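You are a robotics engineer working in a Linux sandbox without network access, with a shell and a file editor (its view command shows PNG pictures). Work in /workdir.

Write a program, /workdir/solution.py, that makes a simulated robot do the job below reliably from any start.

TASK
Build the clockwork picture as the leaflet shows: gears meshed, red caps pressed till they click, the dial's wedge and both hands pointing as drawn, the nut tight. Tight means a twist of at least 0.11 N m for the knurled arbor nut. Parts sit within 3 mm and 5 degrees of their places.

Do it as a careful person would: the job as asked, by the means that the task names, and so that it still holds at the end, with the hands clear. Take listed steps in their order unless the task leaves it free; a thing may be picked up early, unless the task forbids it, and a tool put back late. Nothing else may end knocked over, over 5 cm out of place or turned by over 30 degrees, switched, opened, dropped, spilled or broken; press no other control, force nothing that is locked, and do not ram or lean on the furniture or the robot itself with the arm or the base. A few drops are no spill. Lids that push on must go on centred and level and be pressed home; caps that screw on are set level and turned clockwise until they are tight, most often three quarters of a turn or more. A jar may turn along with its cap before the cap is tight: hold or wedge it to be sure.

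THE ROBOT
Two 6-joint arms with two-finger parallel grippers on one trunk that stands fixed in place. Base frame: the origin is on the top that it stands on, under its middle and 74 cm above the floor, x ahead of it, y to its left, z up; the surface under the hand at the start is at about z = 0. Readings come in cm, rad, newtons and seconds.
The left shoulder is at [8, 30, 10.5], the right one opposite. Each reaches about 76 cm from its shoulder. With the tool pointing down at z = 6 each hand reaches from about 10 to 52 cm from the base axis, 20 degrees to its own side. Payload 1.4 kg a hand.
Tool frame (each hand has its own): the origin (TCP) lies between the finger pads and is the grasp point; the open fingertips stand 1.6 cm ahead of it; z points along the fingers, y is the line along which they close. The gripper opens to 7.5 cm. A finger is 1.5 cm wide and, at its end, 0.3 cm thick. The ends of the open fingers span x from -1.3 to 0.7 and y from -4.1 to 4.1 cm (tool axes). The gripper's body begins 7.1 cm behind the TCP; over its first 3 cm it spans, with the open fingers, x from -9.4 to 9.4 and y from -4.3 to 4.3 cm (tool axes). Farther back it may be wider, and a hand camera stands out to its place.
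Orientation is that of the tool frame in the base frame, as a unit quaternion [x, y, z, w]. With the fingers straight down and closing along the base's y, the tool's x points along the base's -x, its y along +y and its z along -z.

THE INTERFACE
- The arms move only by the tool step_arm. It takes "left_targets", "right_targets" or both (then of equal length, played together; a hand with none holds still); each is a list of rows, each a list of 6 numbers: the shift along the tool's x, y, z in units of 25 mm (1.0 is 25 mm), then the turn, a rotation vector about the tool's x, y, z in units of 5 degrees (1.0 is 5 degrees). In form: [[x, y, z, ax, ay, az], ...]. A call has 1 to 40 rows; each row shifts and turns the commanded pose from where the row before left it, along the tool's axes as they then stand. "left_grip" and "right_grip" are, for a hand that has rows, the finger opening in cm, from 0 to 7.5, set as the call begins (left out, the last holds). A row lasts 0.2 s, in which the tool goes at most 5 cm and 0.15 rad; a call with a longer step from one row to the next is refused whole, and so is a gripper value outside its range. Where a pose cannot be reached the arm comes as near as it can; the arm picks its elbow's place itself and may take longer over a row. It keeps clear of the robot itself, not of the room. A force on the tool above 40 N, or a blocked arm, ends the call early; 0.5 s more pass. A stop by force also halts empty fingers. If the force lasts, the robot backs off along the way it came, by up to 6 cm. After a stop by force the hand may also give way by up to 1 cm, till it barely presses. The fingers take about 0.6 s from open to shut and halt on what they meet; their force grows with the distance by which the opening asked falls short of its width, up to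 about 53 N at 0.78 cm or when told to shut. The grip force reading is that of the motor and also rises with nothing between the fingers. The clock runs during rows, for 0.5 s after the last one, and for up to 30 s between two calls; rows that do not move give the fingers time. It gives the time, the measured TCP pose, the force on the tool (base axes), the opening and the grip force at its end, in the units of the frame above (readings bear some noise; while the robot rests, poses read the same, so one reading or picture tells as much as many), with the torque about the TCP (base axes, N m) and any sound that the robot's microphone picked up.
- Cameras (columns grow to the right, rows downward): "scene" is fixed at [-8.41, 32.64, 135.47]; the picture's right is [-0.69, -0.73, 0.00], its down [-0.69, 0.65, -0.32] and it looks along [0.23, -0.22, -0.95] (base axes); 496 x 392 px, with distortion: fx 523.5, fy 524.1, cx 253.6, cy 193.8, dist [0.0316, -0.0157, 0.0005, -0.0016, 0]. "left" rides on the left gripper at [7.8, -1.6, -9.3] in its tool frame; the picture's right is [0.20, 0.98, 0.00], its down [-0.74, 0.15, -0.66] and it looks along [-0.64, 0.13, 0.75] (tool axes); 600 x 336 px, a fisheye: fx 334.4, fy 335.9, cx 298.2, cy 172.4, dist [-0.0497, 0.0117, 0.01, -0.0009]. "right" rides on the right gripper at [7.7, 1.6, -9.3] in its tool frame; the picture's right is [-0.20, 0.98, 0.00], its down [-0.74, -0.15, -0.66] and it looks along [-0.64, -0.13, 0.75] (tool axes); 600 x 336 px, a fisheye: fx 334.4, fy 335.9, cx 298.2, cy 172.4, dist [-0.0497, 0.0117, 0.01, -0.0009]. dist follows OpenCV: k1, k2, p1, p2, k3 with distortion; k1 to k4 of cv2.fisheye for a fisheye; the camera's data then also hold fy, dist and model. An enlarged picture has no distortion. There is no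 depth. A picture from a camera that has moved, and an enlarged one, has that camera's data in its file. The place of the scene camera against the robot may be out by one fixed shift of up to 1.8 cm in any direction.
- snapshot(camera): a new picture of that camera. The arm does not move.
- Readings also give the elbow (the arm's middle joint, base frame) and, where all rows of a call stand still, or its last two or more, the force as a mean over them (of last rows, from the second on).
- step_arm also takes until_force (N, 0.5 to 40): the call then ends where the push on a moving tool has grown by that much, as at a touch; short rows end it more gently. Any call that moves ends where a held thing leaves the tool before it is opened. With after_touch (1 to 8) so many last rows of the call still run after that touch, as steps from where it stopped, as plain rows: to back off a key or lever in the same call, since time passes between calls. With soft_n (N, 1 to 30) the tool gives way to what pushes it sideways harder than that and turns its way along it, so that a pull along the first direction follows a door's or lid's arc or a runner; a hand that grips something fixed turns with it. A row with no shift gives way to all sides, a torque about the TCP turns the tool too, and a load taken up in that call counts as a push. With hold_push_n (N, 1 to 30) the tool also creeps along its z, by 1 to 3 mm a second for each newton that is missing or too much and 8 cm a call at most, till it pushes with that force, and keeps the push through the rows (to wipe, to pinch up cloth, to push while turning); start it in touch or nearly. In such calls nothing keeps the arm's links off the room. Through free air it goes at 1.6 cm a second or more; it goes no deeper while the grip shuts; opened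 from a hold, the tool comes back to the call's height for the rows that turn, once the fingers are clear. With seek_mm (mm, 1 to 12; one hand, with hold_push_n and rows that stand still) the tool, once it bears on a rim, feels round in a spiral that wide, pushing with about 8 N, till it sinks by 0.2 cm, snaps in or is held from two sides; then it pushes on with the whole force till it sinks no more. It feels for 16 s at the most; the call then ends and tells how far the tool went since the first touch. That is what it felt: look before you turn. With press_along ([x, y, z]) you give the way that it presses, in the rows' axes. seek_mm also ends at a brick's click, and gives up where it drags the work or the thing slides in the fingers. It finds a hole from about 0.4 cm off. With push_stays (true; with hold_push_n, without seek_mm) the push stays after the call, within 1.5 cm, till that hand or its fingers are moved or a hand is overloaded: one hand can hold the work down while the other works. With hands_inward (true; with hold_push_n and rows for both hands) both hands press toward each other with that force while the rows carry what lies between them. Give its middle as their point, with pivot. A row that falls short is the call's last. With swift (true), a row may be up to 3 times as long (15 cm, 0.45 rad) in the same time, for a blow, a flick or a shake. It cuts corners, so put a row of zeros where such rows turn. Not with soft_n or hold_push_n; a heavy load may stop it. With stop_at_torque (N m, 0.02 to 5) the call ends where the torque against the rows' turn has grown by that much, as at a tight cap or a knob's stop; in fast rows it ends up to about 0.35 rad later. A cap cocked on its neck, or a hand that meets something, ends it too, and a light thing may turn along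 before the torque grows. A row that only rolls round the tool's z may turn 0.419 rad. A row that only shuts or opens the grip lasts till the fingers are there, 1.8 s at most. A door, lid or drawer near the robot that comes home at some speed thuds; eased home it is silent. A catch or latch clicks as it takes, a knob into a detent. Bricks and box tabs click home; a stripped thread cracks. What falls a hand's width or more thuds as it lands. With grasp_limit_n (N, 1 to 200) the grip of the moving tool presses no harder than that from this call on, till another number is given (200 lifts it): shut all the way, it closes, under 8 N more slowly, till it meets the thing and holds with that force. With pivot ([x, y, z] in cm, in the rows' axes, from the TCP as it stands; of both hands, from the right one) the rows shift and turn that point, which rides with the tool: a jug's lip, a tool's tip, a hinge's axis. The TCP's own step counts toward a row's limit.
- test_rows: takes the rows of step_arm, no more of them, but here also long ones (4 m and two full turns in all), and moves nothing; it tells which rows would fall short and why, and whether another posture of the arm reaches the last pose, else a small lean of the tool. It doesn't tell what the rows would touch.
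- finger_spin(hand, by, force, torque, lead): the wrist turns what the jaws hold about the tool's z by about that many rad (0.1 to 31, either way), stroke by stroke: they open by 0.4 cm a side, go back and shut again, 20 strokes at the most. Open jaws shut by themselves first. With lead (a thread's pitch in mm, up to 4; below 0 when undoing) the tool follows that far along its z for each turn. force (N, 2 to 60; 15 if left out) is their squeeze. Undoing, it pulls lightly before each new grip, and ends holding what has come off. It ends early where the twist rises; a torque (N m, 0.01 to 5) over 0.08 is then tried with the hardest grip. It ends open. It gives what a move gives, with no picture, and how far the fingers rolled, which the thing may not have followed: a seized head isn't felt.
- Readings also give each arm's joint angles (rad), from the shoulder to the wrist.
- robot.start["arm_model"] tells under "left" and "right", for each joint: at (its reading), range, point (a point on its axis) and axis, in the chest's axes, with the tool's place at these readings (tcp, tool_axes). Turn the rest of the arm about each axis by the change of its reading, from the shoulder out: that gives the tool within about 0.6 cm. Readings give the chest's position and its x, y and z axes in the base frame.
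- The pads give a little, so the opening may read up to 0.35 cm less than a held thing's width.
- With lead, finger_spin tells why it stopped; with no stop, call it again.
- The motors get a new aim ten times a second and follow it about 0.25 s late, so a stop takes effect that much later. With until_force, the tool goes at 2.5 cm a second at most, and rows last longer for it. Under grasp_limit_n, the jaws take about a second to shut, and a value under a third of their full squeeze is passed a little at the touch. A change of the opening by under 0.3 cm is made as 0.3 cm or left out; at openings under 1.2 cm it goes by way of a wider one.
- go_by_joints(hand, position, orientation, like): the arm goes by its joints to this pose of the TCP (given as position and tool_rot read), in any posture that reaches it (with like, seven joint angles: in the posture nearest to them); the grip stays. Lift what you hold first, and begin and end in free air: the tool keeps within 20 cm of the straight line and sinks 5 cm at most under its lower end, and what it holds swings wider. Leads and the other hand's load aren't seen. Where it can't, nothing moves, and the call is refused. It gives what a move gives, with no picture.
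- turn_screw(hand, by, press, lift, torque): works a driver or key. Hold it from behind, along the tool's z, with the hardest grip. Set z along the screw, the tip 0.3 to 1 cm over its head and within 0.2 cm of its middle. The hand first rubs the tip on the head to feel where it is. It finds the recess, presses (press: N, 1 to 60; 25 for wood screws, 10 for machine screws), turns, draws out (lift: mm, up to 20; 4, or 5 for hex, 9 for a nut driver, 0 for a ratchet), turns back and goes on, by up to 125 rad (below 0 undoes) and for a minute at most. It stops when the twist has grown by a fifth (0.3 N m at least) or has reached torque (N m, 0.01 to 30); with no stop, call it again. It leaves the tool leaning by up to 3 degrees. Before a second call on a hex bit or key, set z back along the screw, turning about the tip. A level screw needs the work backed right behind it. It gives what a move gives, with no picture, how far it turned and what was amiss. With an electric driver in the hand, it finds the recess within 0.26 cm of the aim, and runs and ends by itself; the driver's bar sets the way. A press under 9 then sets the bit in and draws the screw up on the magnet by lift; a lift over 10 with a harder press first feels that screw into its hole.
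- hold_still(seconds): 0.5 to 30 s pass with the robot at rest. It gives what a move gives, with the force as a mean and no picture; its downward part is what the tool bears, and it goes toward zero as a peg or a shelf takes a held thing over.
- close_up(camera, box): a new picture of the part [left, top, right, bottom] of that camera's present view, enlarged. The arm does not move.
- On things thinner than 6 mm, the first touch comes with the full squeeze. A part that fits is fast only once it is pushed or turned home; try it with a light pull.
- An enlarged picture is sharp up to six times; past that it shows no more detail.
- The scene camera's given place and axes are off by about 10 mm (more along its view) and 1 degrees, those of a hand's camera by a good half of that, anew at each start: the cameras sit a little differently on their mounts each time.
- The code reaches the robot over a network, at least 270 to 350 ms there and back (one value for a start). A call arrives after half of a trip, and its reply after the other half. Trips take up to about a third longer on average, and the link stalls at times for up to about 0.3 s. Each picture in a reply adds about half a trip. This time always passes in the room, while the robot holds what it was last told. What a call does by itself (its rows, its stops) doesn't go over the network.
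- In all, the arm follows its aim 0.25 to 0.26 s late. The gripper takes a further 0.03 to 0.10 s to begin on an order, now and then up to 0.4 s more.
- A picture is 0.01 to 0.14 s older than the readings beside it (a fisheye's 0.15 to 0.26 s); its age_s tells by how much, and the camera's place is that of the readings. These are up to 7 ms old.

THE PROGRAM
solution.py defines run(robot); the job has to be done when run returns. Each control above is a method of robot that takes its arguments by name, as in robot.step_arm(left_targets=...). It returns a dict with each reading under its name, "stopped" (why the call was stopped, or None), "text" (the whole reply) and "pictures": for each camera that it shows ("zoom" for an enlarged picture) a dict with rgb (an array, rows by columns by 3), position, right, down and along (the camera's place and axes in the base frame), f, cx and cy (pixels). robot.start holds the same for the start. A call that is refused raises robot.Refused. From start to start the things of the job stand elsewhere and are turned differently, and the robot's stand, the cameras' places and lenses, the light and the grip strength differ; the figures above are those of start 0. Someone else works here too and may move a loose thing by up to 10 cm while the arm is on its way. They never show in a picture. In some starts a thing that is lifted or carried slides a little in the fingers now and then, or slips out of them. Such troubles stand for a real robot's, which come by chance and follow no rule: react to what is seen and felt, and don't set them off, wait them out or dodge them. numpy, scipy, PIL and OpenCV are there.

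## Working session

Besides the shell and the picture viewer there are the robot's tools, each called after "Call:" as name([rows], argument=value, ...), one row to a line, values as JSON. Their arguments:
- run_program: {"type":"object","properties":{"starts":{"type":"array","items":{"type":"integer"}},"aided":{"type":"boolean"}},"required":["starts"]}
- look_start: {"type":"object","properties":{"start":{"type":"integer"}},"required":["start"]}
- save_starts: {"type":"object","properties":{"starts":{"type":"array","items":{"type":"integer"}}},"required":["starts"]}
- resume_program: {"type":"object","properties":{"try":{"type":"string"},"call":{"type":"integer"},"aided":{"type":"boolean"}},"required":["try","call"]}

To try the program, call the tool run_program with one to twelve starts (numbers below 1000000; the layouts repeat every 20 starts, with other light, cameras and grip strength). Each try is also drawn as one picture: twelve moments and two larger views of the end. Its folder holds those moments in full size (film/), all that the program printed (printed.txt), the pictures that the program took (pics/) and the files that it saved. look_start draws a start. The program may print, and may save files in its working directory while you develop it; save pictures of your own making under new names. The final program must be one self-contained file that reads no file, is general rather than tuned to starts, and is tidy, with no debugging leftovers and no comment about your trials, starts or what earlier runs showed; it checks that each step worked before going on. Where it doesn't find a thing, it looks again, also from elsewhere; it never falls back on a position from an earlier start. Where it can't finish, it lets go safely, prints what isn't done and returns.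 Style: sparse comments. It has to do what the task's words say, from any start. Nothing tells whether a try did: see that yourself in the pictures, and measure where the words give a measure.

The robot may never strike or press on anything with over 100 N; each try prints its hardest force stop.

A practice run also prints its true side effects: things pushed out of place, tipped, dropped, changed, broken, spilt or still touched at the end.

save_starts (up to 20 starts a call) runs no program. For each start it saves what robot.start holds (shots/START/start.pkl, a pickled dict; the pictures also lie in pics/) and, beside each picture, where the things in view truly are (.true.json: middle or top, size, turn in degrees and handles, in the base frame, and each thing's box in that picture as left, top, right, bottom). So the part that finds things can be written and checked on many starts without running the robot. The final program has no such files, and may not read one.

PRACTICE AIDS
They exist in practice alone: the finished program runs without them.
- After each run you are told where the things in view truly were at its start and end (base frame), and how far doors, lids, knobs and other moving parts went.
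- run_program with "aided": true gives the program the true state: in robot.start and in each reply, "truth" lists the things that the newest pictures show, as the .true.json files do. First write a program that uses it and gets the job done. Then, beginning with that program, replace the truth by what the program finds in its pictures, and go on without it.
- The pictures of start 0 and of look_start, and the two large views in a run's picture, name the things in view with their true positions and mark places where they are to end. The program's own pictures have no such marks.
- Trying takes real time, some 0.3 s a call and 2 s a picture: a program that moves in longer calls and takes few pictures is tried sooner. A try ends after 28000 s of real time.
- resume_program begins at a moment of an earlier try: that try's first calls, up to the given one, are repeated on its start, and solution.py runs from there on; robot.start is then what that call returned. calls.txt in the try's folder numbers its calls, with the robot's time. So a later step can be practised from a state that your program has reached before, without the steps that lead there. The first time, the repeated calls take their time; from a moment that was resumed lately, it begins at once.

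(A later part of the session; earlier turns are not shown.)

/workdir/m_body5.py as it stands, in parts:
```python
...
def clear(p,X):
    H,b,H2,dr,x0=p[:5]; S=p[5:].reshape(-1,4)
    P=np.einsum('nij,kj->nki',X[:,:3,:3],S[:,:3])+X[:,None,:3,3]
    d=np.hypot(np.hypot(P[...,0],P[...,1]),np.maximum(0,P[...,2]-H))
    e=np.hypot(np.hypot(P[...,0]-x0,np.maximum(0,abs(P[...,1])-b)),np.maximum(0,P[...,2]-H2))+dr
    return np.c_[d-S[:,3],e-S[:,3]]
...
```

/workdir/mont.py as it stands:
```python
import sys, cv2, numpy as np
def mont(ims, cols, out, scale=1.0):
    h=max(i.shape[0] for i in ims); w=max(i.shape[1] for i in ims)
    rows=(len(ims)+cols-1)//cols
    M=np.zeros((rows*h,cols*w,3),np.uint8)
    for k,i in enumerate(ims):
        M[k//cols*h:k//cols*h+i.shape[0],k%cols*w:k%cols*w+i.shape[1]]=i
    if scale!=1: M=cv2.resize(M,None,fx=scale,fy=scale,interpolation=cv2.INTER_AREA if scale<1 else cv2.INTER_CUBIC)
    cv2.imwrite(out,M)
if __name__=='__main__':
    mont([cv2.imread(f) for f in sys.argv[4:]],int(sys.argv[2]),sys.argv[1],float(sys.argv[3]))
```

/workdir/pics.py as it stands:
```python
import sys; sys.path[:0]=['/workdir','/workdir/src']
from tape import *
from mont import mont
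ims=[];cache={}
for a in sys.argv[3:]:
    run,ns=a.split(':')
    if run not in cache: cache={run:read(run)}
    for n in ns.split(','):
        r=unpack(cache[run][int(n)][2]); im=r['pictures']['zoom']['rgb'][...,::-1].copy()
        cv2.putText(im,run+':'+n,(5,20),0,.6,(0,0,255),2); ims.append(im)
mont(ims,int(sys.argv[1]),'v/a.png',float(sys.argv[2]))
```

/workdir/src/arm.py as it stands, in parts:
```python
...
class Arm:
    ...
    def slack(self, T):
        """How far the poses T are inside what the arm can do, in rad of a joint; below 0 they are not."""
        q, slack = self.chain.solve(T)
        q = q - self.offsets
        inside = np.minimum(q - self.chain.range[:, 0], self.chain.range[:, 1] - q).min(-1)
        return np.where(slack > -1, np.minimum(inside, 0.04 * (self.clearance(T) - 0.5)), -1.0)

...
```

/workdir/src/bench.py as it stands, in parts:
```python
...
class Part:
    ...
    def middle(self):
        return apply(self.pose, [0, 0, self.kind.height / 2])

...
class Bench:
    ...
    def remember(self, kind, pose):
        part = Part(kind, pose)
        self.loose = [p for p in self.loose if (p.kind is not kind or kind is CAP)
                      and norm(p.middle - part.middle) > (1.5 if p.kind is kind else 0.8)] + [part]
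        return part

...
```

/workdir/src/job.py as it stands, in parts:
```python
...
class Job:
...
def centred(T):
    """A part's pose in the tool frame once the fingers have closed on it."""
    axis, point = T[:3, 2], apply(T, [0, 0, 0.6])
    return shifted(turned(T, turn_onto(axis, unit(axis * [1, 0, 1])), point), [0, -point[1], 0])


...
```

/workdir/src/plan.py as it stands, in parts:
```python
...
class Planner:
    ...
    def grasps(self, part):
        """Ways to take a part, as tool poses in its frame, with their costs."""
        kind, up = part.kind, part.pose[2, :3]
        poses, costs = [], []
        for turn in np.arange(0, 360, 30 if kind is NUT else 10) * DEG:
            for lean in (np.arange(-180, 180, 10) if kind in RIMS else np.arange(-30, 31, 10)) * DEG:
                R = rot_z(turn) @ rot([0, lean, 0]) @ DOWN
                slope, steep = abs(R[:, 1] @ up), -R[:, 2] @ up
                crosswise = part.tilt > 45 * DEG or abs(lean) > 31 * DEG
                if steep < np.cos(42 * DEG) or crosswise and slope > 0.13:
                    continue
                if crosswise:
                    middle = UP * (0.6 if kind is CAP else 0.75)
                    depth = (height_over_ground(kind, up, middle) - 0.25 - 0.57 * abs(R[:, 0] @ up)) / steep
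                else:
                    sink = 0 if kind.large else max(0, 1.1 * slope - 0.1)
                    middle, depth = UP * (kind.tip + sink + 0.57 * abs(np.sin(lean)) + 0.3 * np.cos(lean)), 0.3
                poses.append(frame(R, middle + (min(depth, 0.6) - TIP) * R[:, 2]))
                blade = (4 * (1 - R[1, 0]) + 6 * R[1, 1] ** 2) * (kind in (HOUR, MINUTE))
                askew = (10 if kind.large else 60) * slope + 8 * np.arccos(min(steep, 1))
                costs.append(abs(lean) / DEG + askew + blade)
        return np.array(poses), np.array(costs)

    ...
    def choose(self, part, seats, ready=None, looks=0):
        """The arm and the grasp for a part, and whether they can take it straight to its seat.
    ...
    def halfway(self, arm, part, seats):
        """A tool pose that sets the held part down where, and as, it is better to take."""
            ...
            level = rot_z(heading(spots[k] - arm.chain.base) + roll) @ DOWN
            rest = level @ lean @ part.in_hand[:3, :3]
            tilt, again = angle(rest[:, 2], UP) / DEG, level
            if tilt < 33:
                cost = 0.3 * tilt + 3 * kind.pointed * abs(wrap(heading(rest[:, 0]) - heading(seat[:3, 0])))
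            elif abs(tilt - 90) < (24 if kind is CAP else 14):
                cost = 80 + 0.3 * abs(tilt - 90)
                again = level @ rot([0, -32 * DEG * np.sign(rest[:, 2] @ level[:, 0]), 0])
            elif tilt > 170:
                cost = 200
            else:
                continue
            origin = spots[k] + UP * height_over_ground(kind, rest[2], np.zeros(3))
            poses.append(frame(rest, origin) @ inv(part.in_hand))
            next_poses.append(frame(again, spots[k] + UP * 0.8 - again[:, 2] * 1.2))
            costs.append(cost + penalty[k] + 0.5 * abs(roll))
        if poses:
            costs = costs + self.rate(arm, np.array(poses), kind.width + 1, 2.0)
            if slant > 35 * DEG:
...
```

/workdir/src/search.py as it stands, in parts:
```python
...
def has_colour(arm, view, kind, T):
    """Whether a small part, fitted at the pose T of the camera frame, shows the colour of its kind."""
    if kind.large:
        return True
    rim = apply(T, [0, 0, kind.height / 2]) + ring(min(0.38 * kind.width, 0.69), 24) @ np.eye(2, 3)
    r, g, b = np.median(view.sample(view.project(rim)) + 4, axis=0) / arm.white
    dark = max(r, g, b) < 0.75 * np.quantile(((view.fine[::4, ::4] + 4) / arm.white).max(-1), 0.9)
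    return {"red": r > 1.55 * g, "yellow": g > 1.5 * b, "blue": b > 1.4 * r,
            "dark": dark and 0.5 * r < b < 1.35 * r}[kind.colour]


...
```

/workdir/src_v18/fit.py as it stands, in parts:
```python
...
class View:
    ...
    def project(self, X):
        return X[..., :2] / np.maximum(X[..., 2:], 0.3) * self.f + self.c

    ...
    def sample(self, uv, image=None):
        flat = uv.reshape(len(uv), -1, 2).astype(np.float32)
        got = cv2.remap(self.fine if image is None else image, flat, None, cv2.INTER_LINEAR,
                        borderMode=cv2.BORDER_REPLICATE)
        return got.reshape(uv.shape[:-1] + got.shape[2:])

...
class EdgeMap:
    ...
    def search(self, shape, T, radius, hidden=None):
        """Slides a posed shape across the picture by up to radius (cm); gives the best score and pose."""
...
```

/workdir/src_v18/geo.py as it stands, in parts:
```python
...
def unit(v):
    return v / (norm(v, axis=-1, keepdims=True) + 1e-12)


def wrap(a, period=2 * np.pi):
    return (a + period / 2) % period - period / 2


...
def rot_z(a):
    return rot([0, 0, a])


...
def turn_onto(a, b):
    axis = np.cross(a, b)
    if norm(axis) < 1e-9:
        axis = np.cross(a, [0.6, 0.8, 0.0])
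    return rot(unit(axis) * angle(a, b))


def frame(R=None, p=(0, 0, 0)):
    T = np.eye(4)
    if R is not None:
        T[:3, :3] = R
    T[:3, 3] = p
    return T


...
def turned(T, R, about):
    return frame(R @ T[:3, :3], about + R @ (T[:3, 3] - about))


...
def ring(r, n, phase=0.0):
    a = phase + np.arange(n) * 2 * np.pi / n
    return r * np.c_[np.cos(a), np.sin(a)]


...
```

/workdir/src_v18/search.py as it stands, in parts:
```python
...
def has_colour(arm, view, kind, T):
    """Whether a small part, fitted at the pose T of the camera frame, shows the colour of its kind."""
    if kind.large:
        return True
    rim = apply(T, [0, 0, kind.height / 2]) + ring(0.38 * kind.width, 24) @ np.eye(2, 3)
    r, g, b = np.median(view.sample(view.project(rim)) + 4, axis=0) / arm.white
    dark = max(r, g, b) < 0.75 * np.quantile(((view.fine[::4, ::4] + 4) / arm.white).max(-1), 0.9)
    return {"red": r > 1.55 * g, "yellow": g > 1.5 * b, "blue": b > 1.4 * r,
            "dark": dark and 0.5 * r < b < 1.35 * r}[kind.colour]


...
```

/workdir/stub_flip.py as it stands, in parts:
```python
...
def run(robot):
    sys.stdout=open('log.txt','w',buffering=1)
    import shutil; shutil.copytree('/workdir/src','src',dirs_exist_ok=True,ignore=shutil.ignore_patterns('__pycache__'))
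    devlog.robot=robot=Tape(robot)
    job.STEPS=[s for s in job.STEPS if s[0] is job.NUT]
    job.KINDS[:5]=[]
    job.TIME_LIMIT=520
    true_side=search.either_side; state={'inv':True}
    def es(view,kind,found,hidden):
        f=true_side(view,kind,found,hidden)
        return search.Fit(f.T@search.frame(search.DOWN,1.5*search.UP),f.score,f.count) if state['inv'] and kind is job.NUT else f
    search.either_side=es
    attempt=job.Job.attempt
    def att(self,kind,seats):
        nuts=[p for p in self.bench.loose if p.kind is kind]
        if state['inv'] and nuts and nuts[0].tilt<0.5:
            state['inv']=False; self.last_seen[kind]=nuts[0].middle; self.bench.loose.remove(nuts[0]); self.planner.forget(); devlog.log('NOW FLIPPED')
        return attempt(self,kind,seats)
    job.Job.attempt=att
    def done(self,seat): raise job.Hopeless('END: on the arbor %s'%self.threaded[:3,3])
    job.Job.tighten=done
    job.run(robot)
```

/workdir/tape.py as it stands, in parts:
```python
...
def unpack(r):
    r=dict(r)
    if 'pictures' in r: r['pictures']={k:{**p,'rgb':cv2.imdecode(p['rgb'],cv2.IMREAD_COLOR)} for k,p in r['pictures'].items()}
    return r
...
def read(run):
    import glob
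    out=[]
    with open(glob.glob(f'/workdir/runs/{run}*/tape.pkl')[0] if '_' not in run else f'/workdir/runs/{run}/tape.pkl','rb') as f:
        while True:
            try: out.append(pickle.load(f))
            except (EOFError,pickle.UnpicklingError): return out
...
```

```bash
cd /workdir && for s in 4100 4108 4112 4117 4105; do echo == $s; awk '$1>=50 && $1<=175' runs/025_start$s/log.txt | grep -v "   step\|learn\|surprise\|sight\|scan nut .* 0\.[0-4][0-9] \|unmoved\|too many\|scan [chm]" | cut -c1-130 | head -48;  done
```

```text
== 4100
51 look nut 0.84 124.87 [38.99 -18.90 1.01] [0.19 0.20 0.18] 169.25
51 choose nut [(207, 'r', False)]
53 look nut 0.80 119.83 [38.98 -18.98 1.02] [-0.01 -0.09 0.00] 169.34
54 grasp miss [-0.10 -0.15 -0.07] 0.64
57 load nut 0.76 91.59 [-0.42 -0.01 0.95] d [-0.04 -0.01 0.01] [-0.59 0.39 1.62] axis [37.13 1.50]
57 halfway 139.56 1729 96.05 [23.64 -0.23 2.39 -1.21 0.65 0.25]
60 load nut 0.83 99.06 [-0.42 -0.01 0.95] d [0.00 0.00 -0.00] [-1.66 -0.03 -2.12] axis [37.16 1.38]
60 halfway 139.53 1739 95.54 [22.90 -0.28 2.38 -1.21 0.65 0.25]
64 choose nut [(138, 'r', False)]
66 look nut 0.69 137.02 [27.73 -34.92 1.71] [0.01 -0.29 -0.06] 90.29
66 choose nut [(146, 'r', False)]
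68 look nut 0.69 137.27 [27.68 -35.11 1.69] [-0.04 -0.19 -0.02] 90.57
69 grasp miss [0.02 0.07 -0.04] 0.23
72 load nut 0.71 113.87 [-0.69 0.00 1.34] d [-0.02 0.00 -0.08] [6.93 -0.18 -3.81] axis [49.75 0.14]
72 halfway 60.26 1739 10.75 [23.40 1.13 1.83 0.69 -0.39 0.47]
75 load nut 0.71 114.07 [-0.69 0.00 1.34] d [-0.00 -0.00 0.01] [-0.08 0.10 0.07] axis [49.70 0.16]
75 halfway 60.16 1781 9.70 [23.41 1.13 1.84 0.69 -0.39 0.47]
79 NOW FLIPPED
93 scan nut [15.82 -9.84 1.20] 0.74 124.36 [16.27 -9.42 1.23] 179.66
93 choose nut [(216, 'l', False), (215, 'r', False)]
95 look nut 0.05 1.81 [14.04 -7.83 1.35] [-2.23 1.59 0.72] 86.92
97 scan nut [14.27 -2.72 1.20] 0.71 140.09 [14.26 -2.60 1.51] 179.19
97 choose nut [(224, 'l', False), (221, 'r', False)]
99 look nut 0.79 162.85 [14.38 -2.40 0.82] [0.12 0.20 -0.09] 179.27
99 choose nut [(247, 'l', False), (216, 'r', False)]
101 look nut 0.79 163.68 [14.18 -2.34 0.83] [-0.20 0.06 0.01] 179.28
102 grasp miss [-0.05 0.03 0.10] 0.53
105 load nut 0.77 131.79 [-0.36 0.01 0.94] d [-0.04 0.01 0.00] [-3.57 0.14 -6.57] axis [29.02 -0.25]
105 halfway 149.57 1958 201.27 [22.16 1.32 2.01 -0.54 -0.22 -0.37]
108 load nut 0.78 134.18 [-0.35 0.01 0.93] d [0.01 0.00 -0.01] [0.04 0.20 -0.01] axis [29.19 -0.29]
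108 halfway 149.37 1977 200.75 [22.46 1.28 2.01 -0.54 -0.22 -0.37]
112 choose nut [(245, 'l', False), (227, 'r', False)]
114 look nut 0.76 158.34 [13.02 -8.48 0.72] [0.06 -0.20 -0.21] 179.46
121 SETBACK the nut is not where it was 
132 scan nut [27.90 13.07 1.20] 0.54 67.49 [26.01 10.92 4.72] 147.58
136 scan nut [12.87 -9.05 1.20] 0.73 138.53 [13.17 -8.61 1.34] 179.42
136 choose nut [(245, 'l', False), (227, 'r', False)]
138 look nut 0.77 159.21 [13.04 -8.48 0.68] [-0.13 0.12 -0.06] 179.43
140 scan nut [13.35 -10.09 1.20] 0.77 159.42 [13.05 -8.48 1.29] 179.44
145 SETBACK the nut is not where it was 
160 scan nut [12.95 -9.05 1.20] 0.72 152.09 [13.14 -8.57 1.28] 179.33
160 choose nut [(245, 'l', False), (227, 'r', False)]
162 look nut 0.77 158.66 [13.00 -8.46 0.70] [-0.14 0.09 0.02] 179.45
164 scan nut [13.26 -10.05 1.20] 0.76 158.14 [13.01 -8.46 1.31] 179.46
169 SETBACK the nut is not where it was 
== 4108
50 ===== nut
50 choose nut [(212, 'r', False)]
52 look nut 0.91 118.60 [27.51 -38.33 1.43] [0.06 -0.36 0.19] 179.69
52 choose nut [(209, 'r', False)]
54 look nut 0.90 106.72 [27.51 -38.29 1.40] [-0.00 0.03 -0.03] 179.50
55 grasp miss [0.10 -0.14 0.05] 0.74
58 load nut 0.97 79.67 [0.36 0.01 1.19] d [-0.01 0.01 0.01] [-0.19 0.88 -0.45] axis [-36.68 0.44]
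58 halfway 140.19 1834 89.45 [22.88 0.95 2.55 1.24 0.66 -0.23]
62 load nut 0.90 74.00 [0.35 0.01 1.21] d [-0.01 -0.00 0.02] [0.08 -0.25 0.08] axis [-36.87 0.32]
62 halfway 139.94 2029 88.25 [22.87 0.95 2.55 1.24 0.66 -0.22]
66 choose nut [(150, 'l', False), (146, 'r', False)]
68 look nut 0.79 118.25 [19.26 -10.73 1.31] [0.67 -0.12 -0.02] 90.08
68 choose nut [(164, 'l', False), (151, 'r', False)]
70 look nut 0.78 76.82 [19.22 -10.72 1.38] [-0.04 0.01 0.06] 90.17
71 grasp miss [-0.09 -0.03 -0.01] 0.60
74 load nut 0.65 42.46 [0.74 -0.01 1.34] d [-0.00 -0.01 -0.04] [-0.82 -0.07 -0.15] axis [-49.59 -0.28]
74 halfway 59.94 2029 8.16 [22.90 0.97 1.86 0.70 0.39 -0.47]
77 load nut 0.70 44.82 [0.70 0.02 1.40] d [-0.04 0.03 0.06] [-2.38 -0.06 -1.77] axis [-49.56 0.06]
77 halfway 59.88 2140 8.38 [22.87 0.96 1.89 0.71 0.40 -0.47]
81 NOW FLIPPED
93 scan nut [18.59 -11.48 1.20] 0.78 135.87 [19.06 -11.06 1.15] 179.82
93 choose nut [(217, 'l', False), (215, 'r', False)]
95 look nut 0.77 159.65 [19.10 -10.84 0.68] [0.05 0.22 0.13] 179.15
95 choose nut [(225, 'l', False), (216, 'r', False)]
97 look nut 0.76 157.66 [19.10 -10.88 0.64] [-0.00 -0.04 -0.04] 179.14
98 grasp miss [0.08 0.07 -0.11] 0.31
101 load nut 0.75 124.99 [-0.59 0.00 1.05] d [-0.13 0.00 -0.09] [5.41 -0.41 8.73] axis [28.48 -0.32]
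101 halfway 150.19 2115 200.69 [22.07 1.19 2.17 -0.54 -0.18 -0.30]
104 load nut 0.78 130.26 [-0.59 0.00 1.06] d [-0.00 -0.00 0.01] [0.01 -0.09 -0.12] axis [28.40 -0.39]
104 halfway 150.28 2120 200.79 [22.25 1.28 2.01 -0.55 -0.23 -0.37]
107 load nut 0.77 129.86 [-0.59 0.00 1.06] d [-0.00 -0.00 0.00] [0.08 -0.02 0.04] axis [28.38 -0.44]
107 halfway 150.30 2134 200.78 [22.25 1.28 2.01 -0.55 -0.23 -0.37]
111 choose nut [(244, 'l', False), (227, 'r', False)]
113 look nut 0.77 159.72 [13.03 -7.98 0.77] [-0.01 0.05 0.03] 179.31
113 choose nut [(253, 'l', False), (228, 'r', False)]
115 look nut 0.77 158.77 [13.06 -8.01 0.76] [0.03 -0.03 -0.01] 179.22
116 grasp miss [-0.05 0.09 0.02] 0.37
119 load nut 0.77 130.11 [-0.46 0.01 0.95] d [-0.13 0.01 -0.06] [3.97 1.25 7.36] axis [29.49 0.30]
119 halfway 149.02 2134 200.53 [22.39 1.28 1.99 -0.54 -0.22 -0.37]
122 load nut 0.78 131.88 [-0.46 0.00 0.96] d [-0.00 -0.00 0.01] [0.16 -0.08 0.09] axis [29.42 0.21]
122 halfway 149.10 2132 200.78 [22.39 1.28 2.00 -0.54 -0.23 -0.37]
126 choose nut [(256, 'l', False), (239, 'r', False)]
128 look nut 0.78 161.45 [12.91 -7.98 0.79] [-0.08 0.00 -0.04] 179.24
128 choose nut [(265, 'l', False), (240, 'r', False)]
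130 look nut 0.77 160.37 [13.06 -8.01 0.77] [0.15 -0.02 -0.02] 179.20
131 grasp miss [0.09 0.11 0.05] 0.20
134 load nut 0.77 129.17 [-0.53 0.01 0.97] d [-0.07 0.01 -0.00] [4.30 -0.12 7.34] axis [28.55 -0.06]
134 halfway 150.11 2132 200.53 [22.33 1.28 1.96 -0.54 -0.23 -0.37]
== 4112
50 look nut 0.86 128.03 [32.11 -25.10 1.43] [0.04 -0.10 0.11] 179.24
50 choose nut [(207, 'r', False)]
52 look nut 0.84 125.69 [32.08 -25.08 1.43] [-0.03 0.02 0.00] 179.24
53 grasp miss [-0.15 -0.06 0.03] 0.49
57 load nut 0.77 93.62 [-0.43 0.01 1.19] d [-0.01 0.01 -0.01] [0.95 -0.03 1.61] axis [36.89 0.31]
57 halfway 139.92 1806 87.77 [23.10 0.95 2.59 -1.38 0.69 0.13]
60 load nut 0.83 101.50 [-0.42 0.01 1.18] d [0.01 0.00 -0.01] [-2.70 -0.00 -3.19] axis [36.90 0.32]
60 halfway 139.91 1943 87.57 [23.09 0.95 2.57 -1.38 0.69 0.13]
64 choose nut [(146, 'l', False), (144, 'r', False)]
66 look nut 0.75 155.58 [18.68 -10.94 1.33] [0.45 -0.24 -0.00] 89.29
66 choose nut [(155, 'l', False), (146, 'r', False)]
68 look nut 0.74 146.52 [18.63 -11.06 1.35] [-0.04 -0.12 0.02] 89.32
69 grasp miss [0.03 0.04 0.05] 0.27
72 load nut 0.71 112.32 [-0.73 0.00 1.22] d [-0.04 0.00 -0.10] [8.94 -0.35 -5.13] axis [49.83 -0.02]
72 halfway 60.42 1943 8.34 [23.08 0.97 1.76 1.04 -0.53 0.31]
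75 load nut 0.76 119.81 [-0.73 0.00 1.23] d [-0.00 0.00 0.01] [-0.19 0.16 0.08] axis [49.75 -0.04]
75 halfway 60.27 1933 8.52 [23.08 0.97 1.76 1.04 -0.53 0.31]
79 NOW FLIPPED
91 scan nut [18.73 -12.20 1.20] 0.79 150.46 [19.20 -11.88 1.21] 179.72
91 choose nut [(217, 'l', False), (215, 'r', False)]
93 look nut 0.80 164.85 [19.21 -11.53 0.75] [0.01 0.35 0.14] 179.32
93 choose nut [(225, 'l', False), (216, 'r', False)]
95 look nut 0.76 156.99 [19.21 -11.57 0.78] [0.01 -0.04 0.02] 179.34
96 grasp miss [0.06 -0.06 0.12] 0.40
99 load nut 0.78 139.81 [-0.37 0.00 0.91] d [0.06 0.00 0.00] [0.49 -0.01 0.29] axis [28.86 -0.27]
99 halfway 149.76 2093 200.73 [22.23 1.18 1.98 -0.54 -0.22 -0.37]
102 load nut 0.79 141.35 [-0.36 0.01 0.90] d [0.01 0.01 -0.02] [-0.02 -0.04 0.00] axis [28.82 -0.26]
102 halfway 149.80 2099 200.78 [22.47 1.28 1.97 -0.54 -0.22 -0.37]
105 load nut 0.79 141.02 [-0.37 0.00 0.91] d [-0.01 -0.00 0.01] [-0.07 0.01 -0.14] axis [28.84 -0.27]
105 halfway 149.78 2119 200.76 [22.47 1.28 1.98 -0.54 -0.22 -0.37]
109 choose nut [(244, 'l', False), (227, 'r', False)]
111 look nut 0.79 163.20 [13.05 -7.83 0.93] [0.03 0.02 -0.01] 178.99
111 choose nut [(253, 'l', False), (228, 'r', False)]
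113 look nut 0.79 163.50 [13.01 -7.85 0.90] [-0.05 -0.02 -0.03] 179.12
114 grasp miss [-0.10 0.04 0.05] 0.27
117 load nut 0.78 141.26 [-0.26 0.01 0.96] d [0.01 0.01 -0.01] [0.10 0.05 -0.25] axis [28.66 -0.21]
117 halfway 149.98 2119 200.52 [22.47 1.28 1.90 -0.54 -0.27 -0.45]
120 load nut 0.78 141.54 [-0.26 0.01 0.96] d [0.00 0.00 -0.00] [0.02 -0.02 0.03] axis [28.65 -0.22]
120 halfway 150.00 2108 200.76 [22.47 1.28 1.90 -0.54 -0.27 -0.45]
124 choose nut [(255, 'l', False), (239, 'r', False)]
126 look nut 0.79 163.74 [13.19 -7.98 0.93] [0.06 0.01 -0.00] 179.03
126 choose nut [(264, 'l', False), (240, 'r', False)]
128 look nut 0.80 164.91 [13.09 -7.96 0.92] [-0.10 0.02 -0.01] 179.10
129 grasp miss [-0.14 0.05 -0.05] 0.49
132 load nut 0.78 139.27 [-0.31 0.00 1.06] d [-0.08 0.00 -0.02] [0.61 0.01 0.19] axis [28.85 -0.43]
132 halfway 149.77 2108 200.51 [22.40 1.28 1.97 -0.54 -0.27 -0.45]
135 load nut 0.78 139.87 [-0.31 0.00 1.06] d [0.00 0.00 -0.00] [-0.05 -0.02 -0.06] axis [28.83 -0.42]
135 halfway 149.79 2100 200.75 [22.40 1.28 1.97 -0.54 -0.27 -0.45]
== 4117
51 ===== nut
51 choose nut [(207, 'r', False)]
53 look nut 0.85 111.60 [33.73 -33.92 1.61] [-0.27 -0.18 0.15] 179.24
53 choose nut [(209, 'r', False)]
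55 look nut 0.90 117.41 [33.70 -34.09 1.61] [-0.03 -0.17 0.00] 179.12
56 grasp miss [-0.04 -0.10 0.03] 0.40
59 load nut 0.91 76.58 [0.46 -0.00 1.20] d [-0.07 -0.00 0.00] [0.23 -0.24 0.04] axis [-36.75 -0.20]
59 halfway 140.11 1519 88.65 [22.82 0.62 2.61 -1.06 -0.61 -0.34]
62 load nut 0.89 74.76 [0.45 -0.00 1.21] d [-0.01 -0.00 0.01] [0.13 -0.13 0.03] axis [-36.85 -0.31]
62 halfway 139.98 1514 87.95 [22.82 0.62 2.62 -1.06 -0.61 -0.34]
66 choose nut [(219, 'l', False), (138, 'r', False)]
68 look nut 0.86 94.11 [24.98 -17.55 1.83] [-0.71 -0.40 -0.09] 90.60
68 choose nut [(229, 'l', False), (145, 'r', False)]
70 look nut 0.82 78.36 [24.90 -17.45 1.86] [-0.08 0.10 0.02] 90.90
71 grasp miss [-0.15 -0.05 0.03] 0.37
74 load nut 0.76 66.22 [0.77 -0.01 1.23] d [-0.02 -0.01 -0.12] [2.80 0.15 0.28] axis [-49.64 1.16]
74 halfway 60.06 1514 9.79 [22.97 0.60 1.79 -0.70 -0.39 -0.47]
77 load nut 0.80 70.78 [0.76 -0.01 1.25] d [-0.01 -0.00 0.02] [3.65 -0.06 2.11] axis [-49.65 1.16]
77 halfway 60.09 1506 10.02 [22.96 0.60 1.80 -0.70 -0.39 -0.47]
81 NOW FLIPPED
95 scan nut [25.07 -16.98 1.20] 0.77 159.92 [25.36 -16.90 1.70] 179.61
95 choose nut [(232, 'l', False), (214, 'r', False)]
97 look nut 0.79 164.01 [25.55 -16.98 1.16] [0.19 -0.08 0.06] 179.11
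97 choose nut [(241, 'l', False), (216, 'r', False)]
99 look nut 0.79 162.50 [25.49 -16.86 1.19] [-0.06 0.13 0.03] 179.15
100 grasp miss [0.07 -0.03 -0.01] 0.13
103 load nut 0.82 138.57 [-0.64 0.01 1.31] d [-0.09 0.01 0.08] [4.00 0.15 5.28] axis [37.02 0.35]
103 halfway 139.75 1604 87.35 [23.48 0.77 2.81 1.21 -0.65 0.25]
106 load nut 0.78 130.80 [-0.63 0.01 1.31] d [0.00 0.00 0.00] [0.53 0.11 0.62] axis [37.10 0.34]
106 halfway 139.64 1611 87.11 [23.44 0.53 2.80 -1.21 0.65 0.25]
109 load nut 0.80 133.64 [-0.63 0.01 1.31] d [0.00 0.00 -0.00] [0.10 0.03 0.10] axis [37.12 0.34]
109 halfway 139.61 1616 87.04 [23.44 0.53 2.80 -1.21 0.65 0.25]
113 FAILED nut
== 4105
50 look nut 0.89 123.94 [31.04 -33.69 1.21] [-0.78 -0.01 -0.13] 179.51
50 choose nut [(217, 'r', False)]
52 look nut 0.95 96.09 [31.14 -33.57 1.26] [0.10 0.12 0.05] 179.33
53 grasp miss [-0.09 0.01 0.03] 0.33
56 load nut 0.89 76.65 [0.77 -0.02 1.15] d [0.29 -0.02 0.15] [4.57 -2.73 -8.83] axis [-30.66 0.63]
56 halfway 147.64 1638 203.72 [24.04 0.41 2.07 -0.00 0.00 0.44]
59 load nut 0.86 73.66 [0.75 -0.02 1.17] d [-0.01 0.00 0.02] [0.39 0.38 0.41] axis [-30.35 0.08]
59 halfway 148.02 1641 203.39 [24.04 0.41 2.08 -0.00 0.00 0.44]
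63 choose nut [(280, 'l', False), (219, 'r', False)]
65 look nut 0.83 122.94 [27.04 -21.24 1.51] [0.39 -0.15 0.08] 178.56
65 choose nut [(289, 'l', False), (219, 'r', False)]
67 look nut 0.82 122.39 [27.00 -21.03 1.55] [-0.04 0.21 0.04] 178.60
68 grasp miss [-0.08 0.03 0.02] 0.27
71 load nut 0.74 85.42 [-0.61 -0.01 1.24] d [-0.21 -0.01 0.07] [2.80 1.55 4.63] axis [37.89 0.89]
71 halfway 138.58 1641 86.34 [23.02 0.42 2.72 1.03 -0.60 0.36]
74 load nut 0.73 84.24 [-0.61 -0.01 1.24] d [0.00 0.00 0.00] [0.13 0.05 0.03] axis [37.93 0.82]
74 halfway 138.54 1651 86.53 [23.02 0.42 2.72 1.03 -0.60 0.36]
78 choose nut [(291, 'l', False), (155, 'r', False)]
80 look nut 0.69 142.69 [26.94 -22.37 1.76] [0.23 -0.02 -0.02] 88.81
80 FAILED nut
```

```bash
cd /workdir && python pics.py 3 0.7 025_start4100:136,138,66 025_start4103:70 025_start4111:67 025_start4105:80
```

```text
(no output)
```

View /workdir/v/a.png

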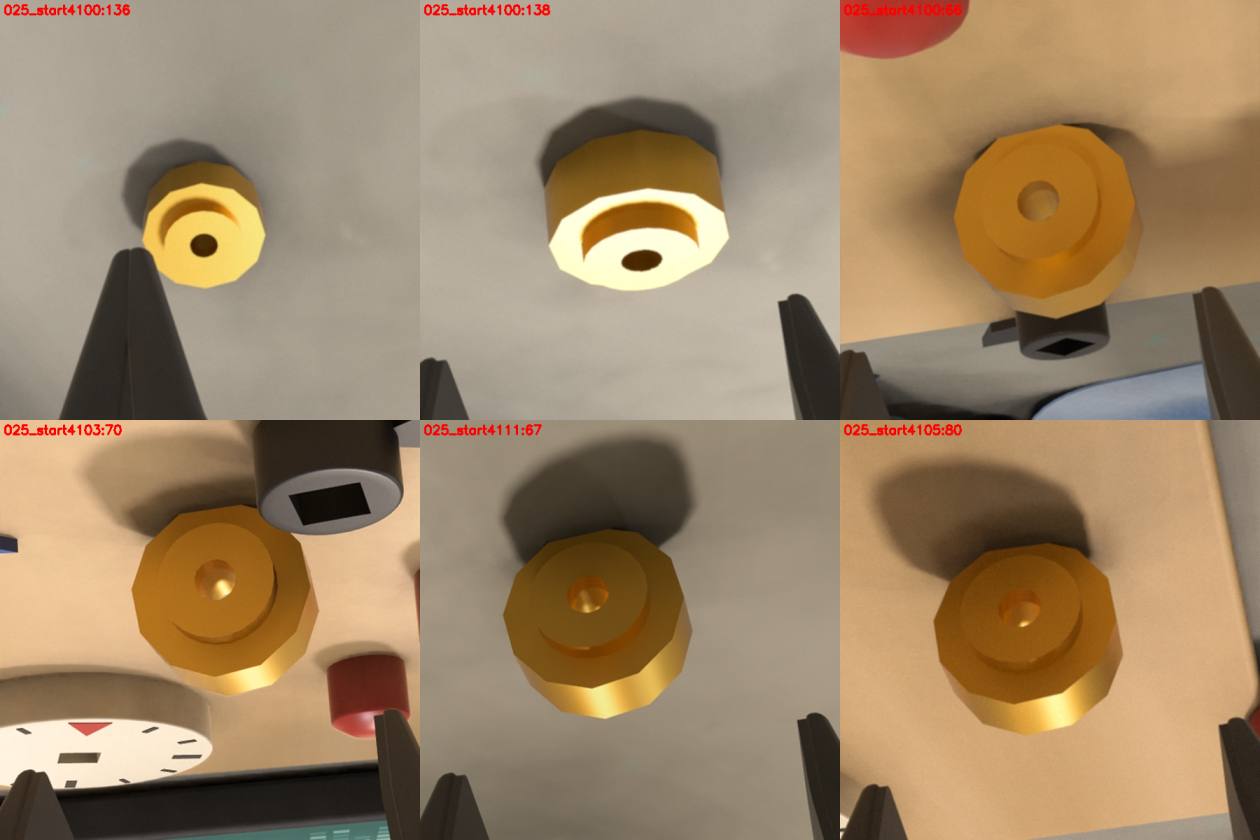

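```bash
cd /workdir && python - <<'E'
def sub(p,*pairs):
    s=open(p).read()
    for a,b in pairs:
        assert s.count(a)==1,(p,a)
        s=s.replace(a,b)
    open(p,'w').write(s)
sub('src/search.py',
('''ring(min(0.38 * kind.width, 0.69), 24)''','''ring(0.38 * kind.width, 24)'''),
('''    r, g, b = np.median(view.sample(view.project(rim)) + 4, axis=0) / arm.white
''','''    colours = (view.sample(view.project(rim)) + 4) / arm.white
    r, g, b = np.median(colours, axis=0)
'''),
('''"yellow": g > 1.5 * b,''','''"yellow": np.mean(colours[:, 1] > 1.5 * colours[:, 2]) > 0.2,'''))
sub('src/plan.py',
('''        for turn in np.arange(0, 360, 30 if kind is NUT else 10) * DEG:
''','''        for turn in np.arange(0, 360, 10) * DEG:
            on_corners = kind is NUT and abs(wrap(turn, kind.period)) > DEG
'''),
('''                if steep < np.cos(42 * DEG) or crosswise and slope > 0.13:
''','''                if steep < np.cos(42 * DEG) or (slope > 0.13 if crosswise else on_corners):
'''),
('''                costs.append(abs(lean) / DEG + askew + blade)
''','''                unturned = kind is NUT and abs(lean) > 145 * DEG
                costs.append(abs(lean) / DEG + askew + blade + 10 * on_corners + 50 * unturned)
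'''),
('''            elif tilt > 170:
                cost = 200
''','''            elif tilt > 170:
                cost, again = 200, level @ rot([0, 40 * DEG * np.sign(np.cos(roll)), 0])
'''))
E
python - <<'E'
import sys,time; sys.path[:0]=['/workdir','/workdir/src']
from tape import *
from job import *
c=read('025_start4108')
class R: start=unpack(c[0][2]); Refused=Exception
j=Job(R); b=j.bench; b.slate=frame(rot_z(-np.pi/2),[34.5,5,1.6])
b.floor={(x,y):5.0 for x in range(10,45) for y in range(-45,-5)}
seats=j.seats(NUT,STEPS[-1][1])
a=b.right
for sgn in (1,-1):
  print(sgn,[round(float(a.slack(a.chain.pose(23,0,2.5,r*DEG)@frame(rot([0,sgn*40*DEG,0])))),2) for r in range(-110,111,20)])
for at in ([19.1,-10.9],[13,-8],[45,-20],[40,-45],[20,-30],[30,-30],[33,-12]):
  pose=frame(rot_z(.3)@DOWN,[*at,1.2]); out=[]
  for k in range(5):
    b.loose.clear(); part=b.remember(NUT,pose)
    arm,hold,direct=j.planner.choose(part,seats); g=pose@hold
    if direct: break
    part.in_hand=centred(inv(g)@pose); b.loose.remove(part)
    T=j.planner.halfway(arm,part,seats); part.pose=T@part.in_hand; up=part.pose[:3,2]
    rest = UP if part.tilt < 45 * DEG else -UP if part.tilt > 135 * DEG else unit(up * [1, 1, 0])
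    out.append((arm.side[0],round(part.tilt/DEG),part.middle[:2].round().tolist()))
    pose=turned(part.pose, turn_onto(up, rest), part.middle)
  print('>>',at,out,direct)
E
```

```text
1 [0.33, 0.39, 0.31, 0.16, 0.06, 0.01, 0.01, 0.06, 0.16, 0.31, 0.39, 0.33]
-1 [-0.25, 0.09, 0.36, 0.37, 0.26, 0.09, 0.04, 0.14, 0.33, 0.37, 0.1, -0.25]
 choose nut [(231, 'l', False), (229, 'r', False)]
 halfway 140.00 1178 84.89 [23.11 0.95 2.66 -1.38 0.69 0.13]
 choose nut [(127, 'l', False), (126, 'r', False)]
 halfway 60.00 1178 8.15 [23.17 0.98 1.84 1.04 -0.53 0.31]
 choose nut [(67, 'l', False), (54, 'l', True), (60, 'r', False), (4, 'r', True)]
>> [19.1, -10.9] [('r', 100, [18.0, -11.0]), ('r', 25, [19.0, -11.0])] True
 choose nut [(245, 'l', False), (230, 'r', False)]
 halfway 140.00 1178 85.19 [23.11 0.95 2.66 -1.38 0.69 0.13]
 choose nut [(127, 'l', False), (126, 'r', False)]
 halfway 60.00 1178 8.15 [23.17 0.98 1.84 1.04 -0.53 0.31]
 choose nut [(67, 'l', False), (54, 'l', True), (60, 'r', False), (4, 'r', True)]
>> [13, -8] [('r', 100, [18.0, -11.0]), ('r', 25, [19.0, -11.0])] True
 choose nut [(230, 'r', False)]
 halfway 140.00 1178 85.68 [23.16 -0.02 2.66 -1.20 0.65 0.25]
 choose nut [(125, 'r', False)]
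 halfway 60.00 1178 8.11 [23.14 -0.01 1.84 -1.04 0.53 0.31]
 choose nut [(60, 'r', False), (4, 'r', True)]
>> [45, -20] [('r', 100, [29.0, -29.0]), ('r', 25, [29.0, -30.0])] True
 choose nut [(229, 'r', False)]
 halfway 140.00 1178 85.58 [23.24 -0.32 2.66 -1.20 0.65 0.25]
 choose nut [(125, 'r', False)]
 halfway 60.00 1178 8.23 [23.22 -0.30 1.84 1.04 -0.53 0.31]
 choose nut [(60, 'r', False), (4, 'r', True)]
>> [40, -45] [('r', 100, [28.0, -36.0]), ('r', 25, [28.0, -37.0])] True
 choose nut [(229, 'r', False)]
 halfway 140.00 1178 85.18 [22.87 0.02 2.66 -1.24 -0.66 -0.23]
 choose nut [(125, 'r', False)]
 halfway 60.00 1178 7.85 [22.79 0.01 1.84 -0.53 -0.31 -0.53]
 choose nut [(60, 'r', False), (4, 'r', True)]
>> [20, -30] [('r', 100, [29.0, -31.0]), ('r', 25, [29.0, -30.0])] True
 choose nut [(229, 'r', False)]
 halfway 140.00 1178 84.79 [23.16 -0.02 2.66 -1.20 0.65 0.25]
 choose nut [(125, 'r', False)]
 halfway 60.00 1178 8.11 [23.14 -0.01 1.84 -1.04 0.53 0.31]
 choose nut [(60, 'r', False), (4, 'r', True)]
>> [30, -30] [('r', 100, [29.0, -29.0]), ('r', 25, [29.0, -30.0])] True
 choose nut [(234, 'l', False), (229, 'r', False)]
 halfway 140.00 1178 85.24 [23.19 0.58 2.66 -1.20 0.65 0.25]
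 choose nut [(155, 'l', False), (125, 'r', False)]
 halfway 60.00 1178 8.15 [23.17 0.59 1.84 -1.04 0.53 0.31]
 choose nut [(116, 'l', False), (60, 'r', False), (4, 'r', True)]
>> [33, -12] [('r', 100, [25.0, -17.0]), ('r', 25, [25.0, -17.0])] True
```

```bash
cd /workdir && sed -i 's/40 \* DEG \* np.sign(np.cos(roll)), 0/40 * DEG, 0/' src/plan.py && sed -i 's/job.TIME_LIMIT=520/job.TIME_LIMIT=400/' stub_flip.py && cp stub_flip.py solution.py
```

```text
(no output)
```

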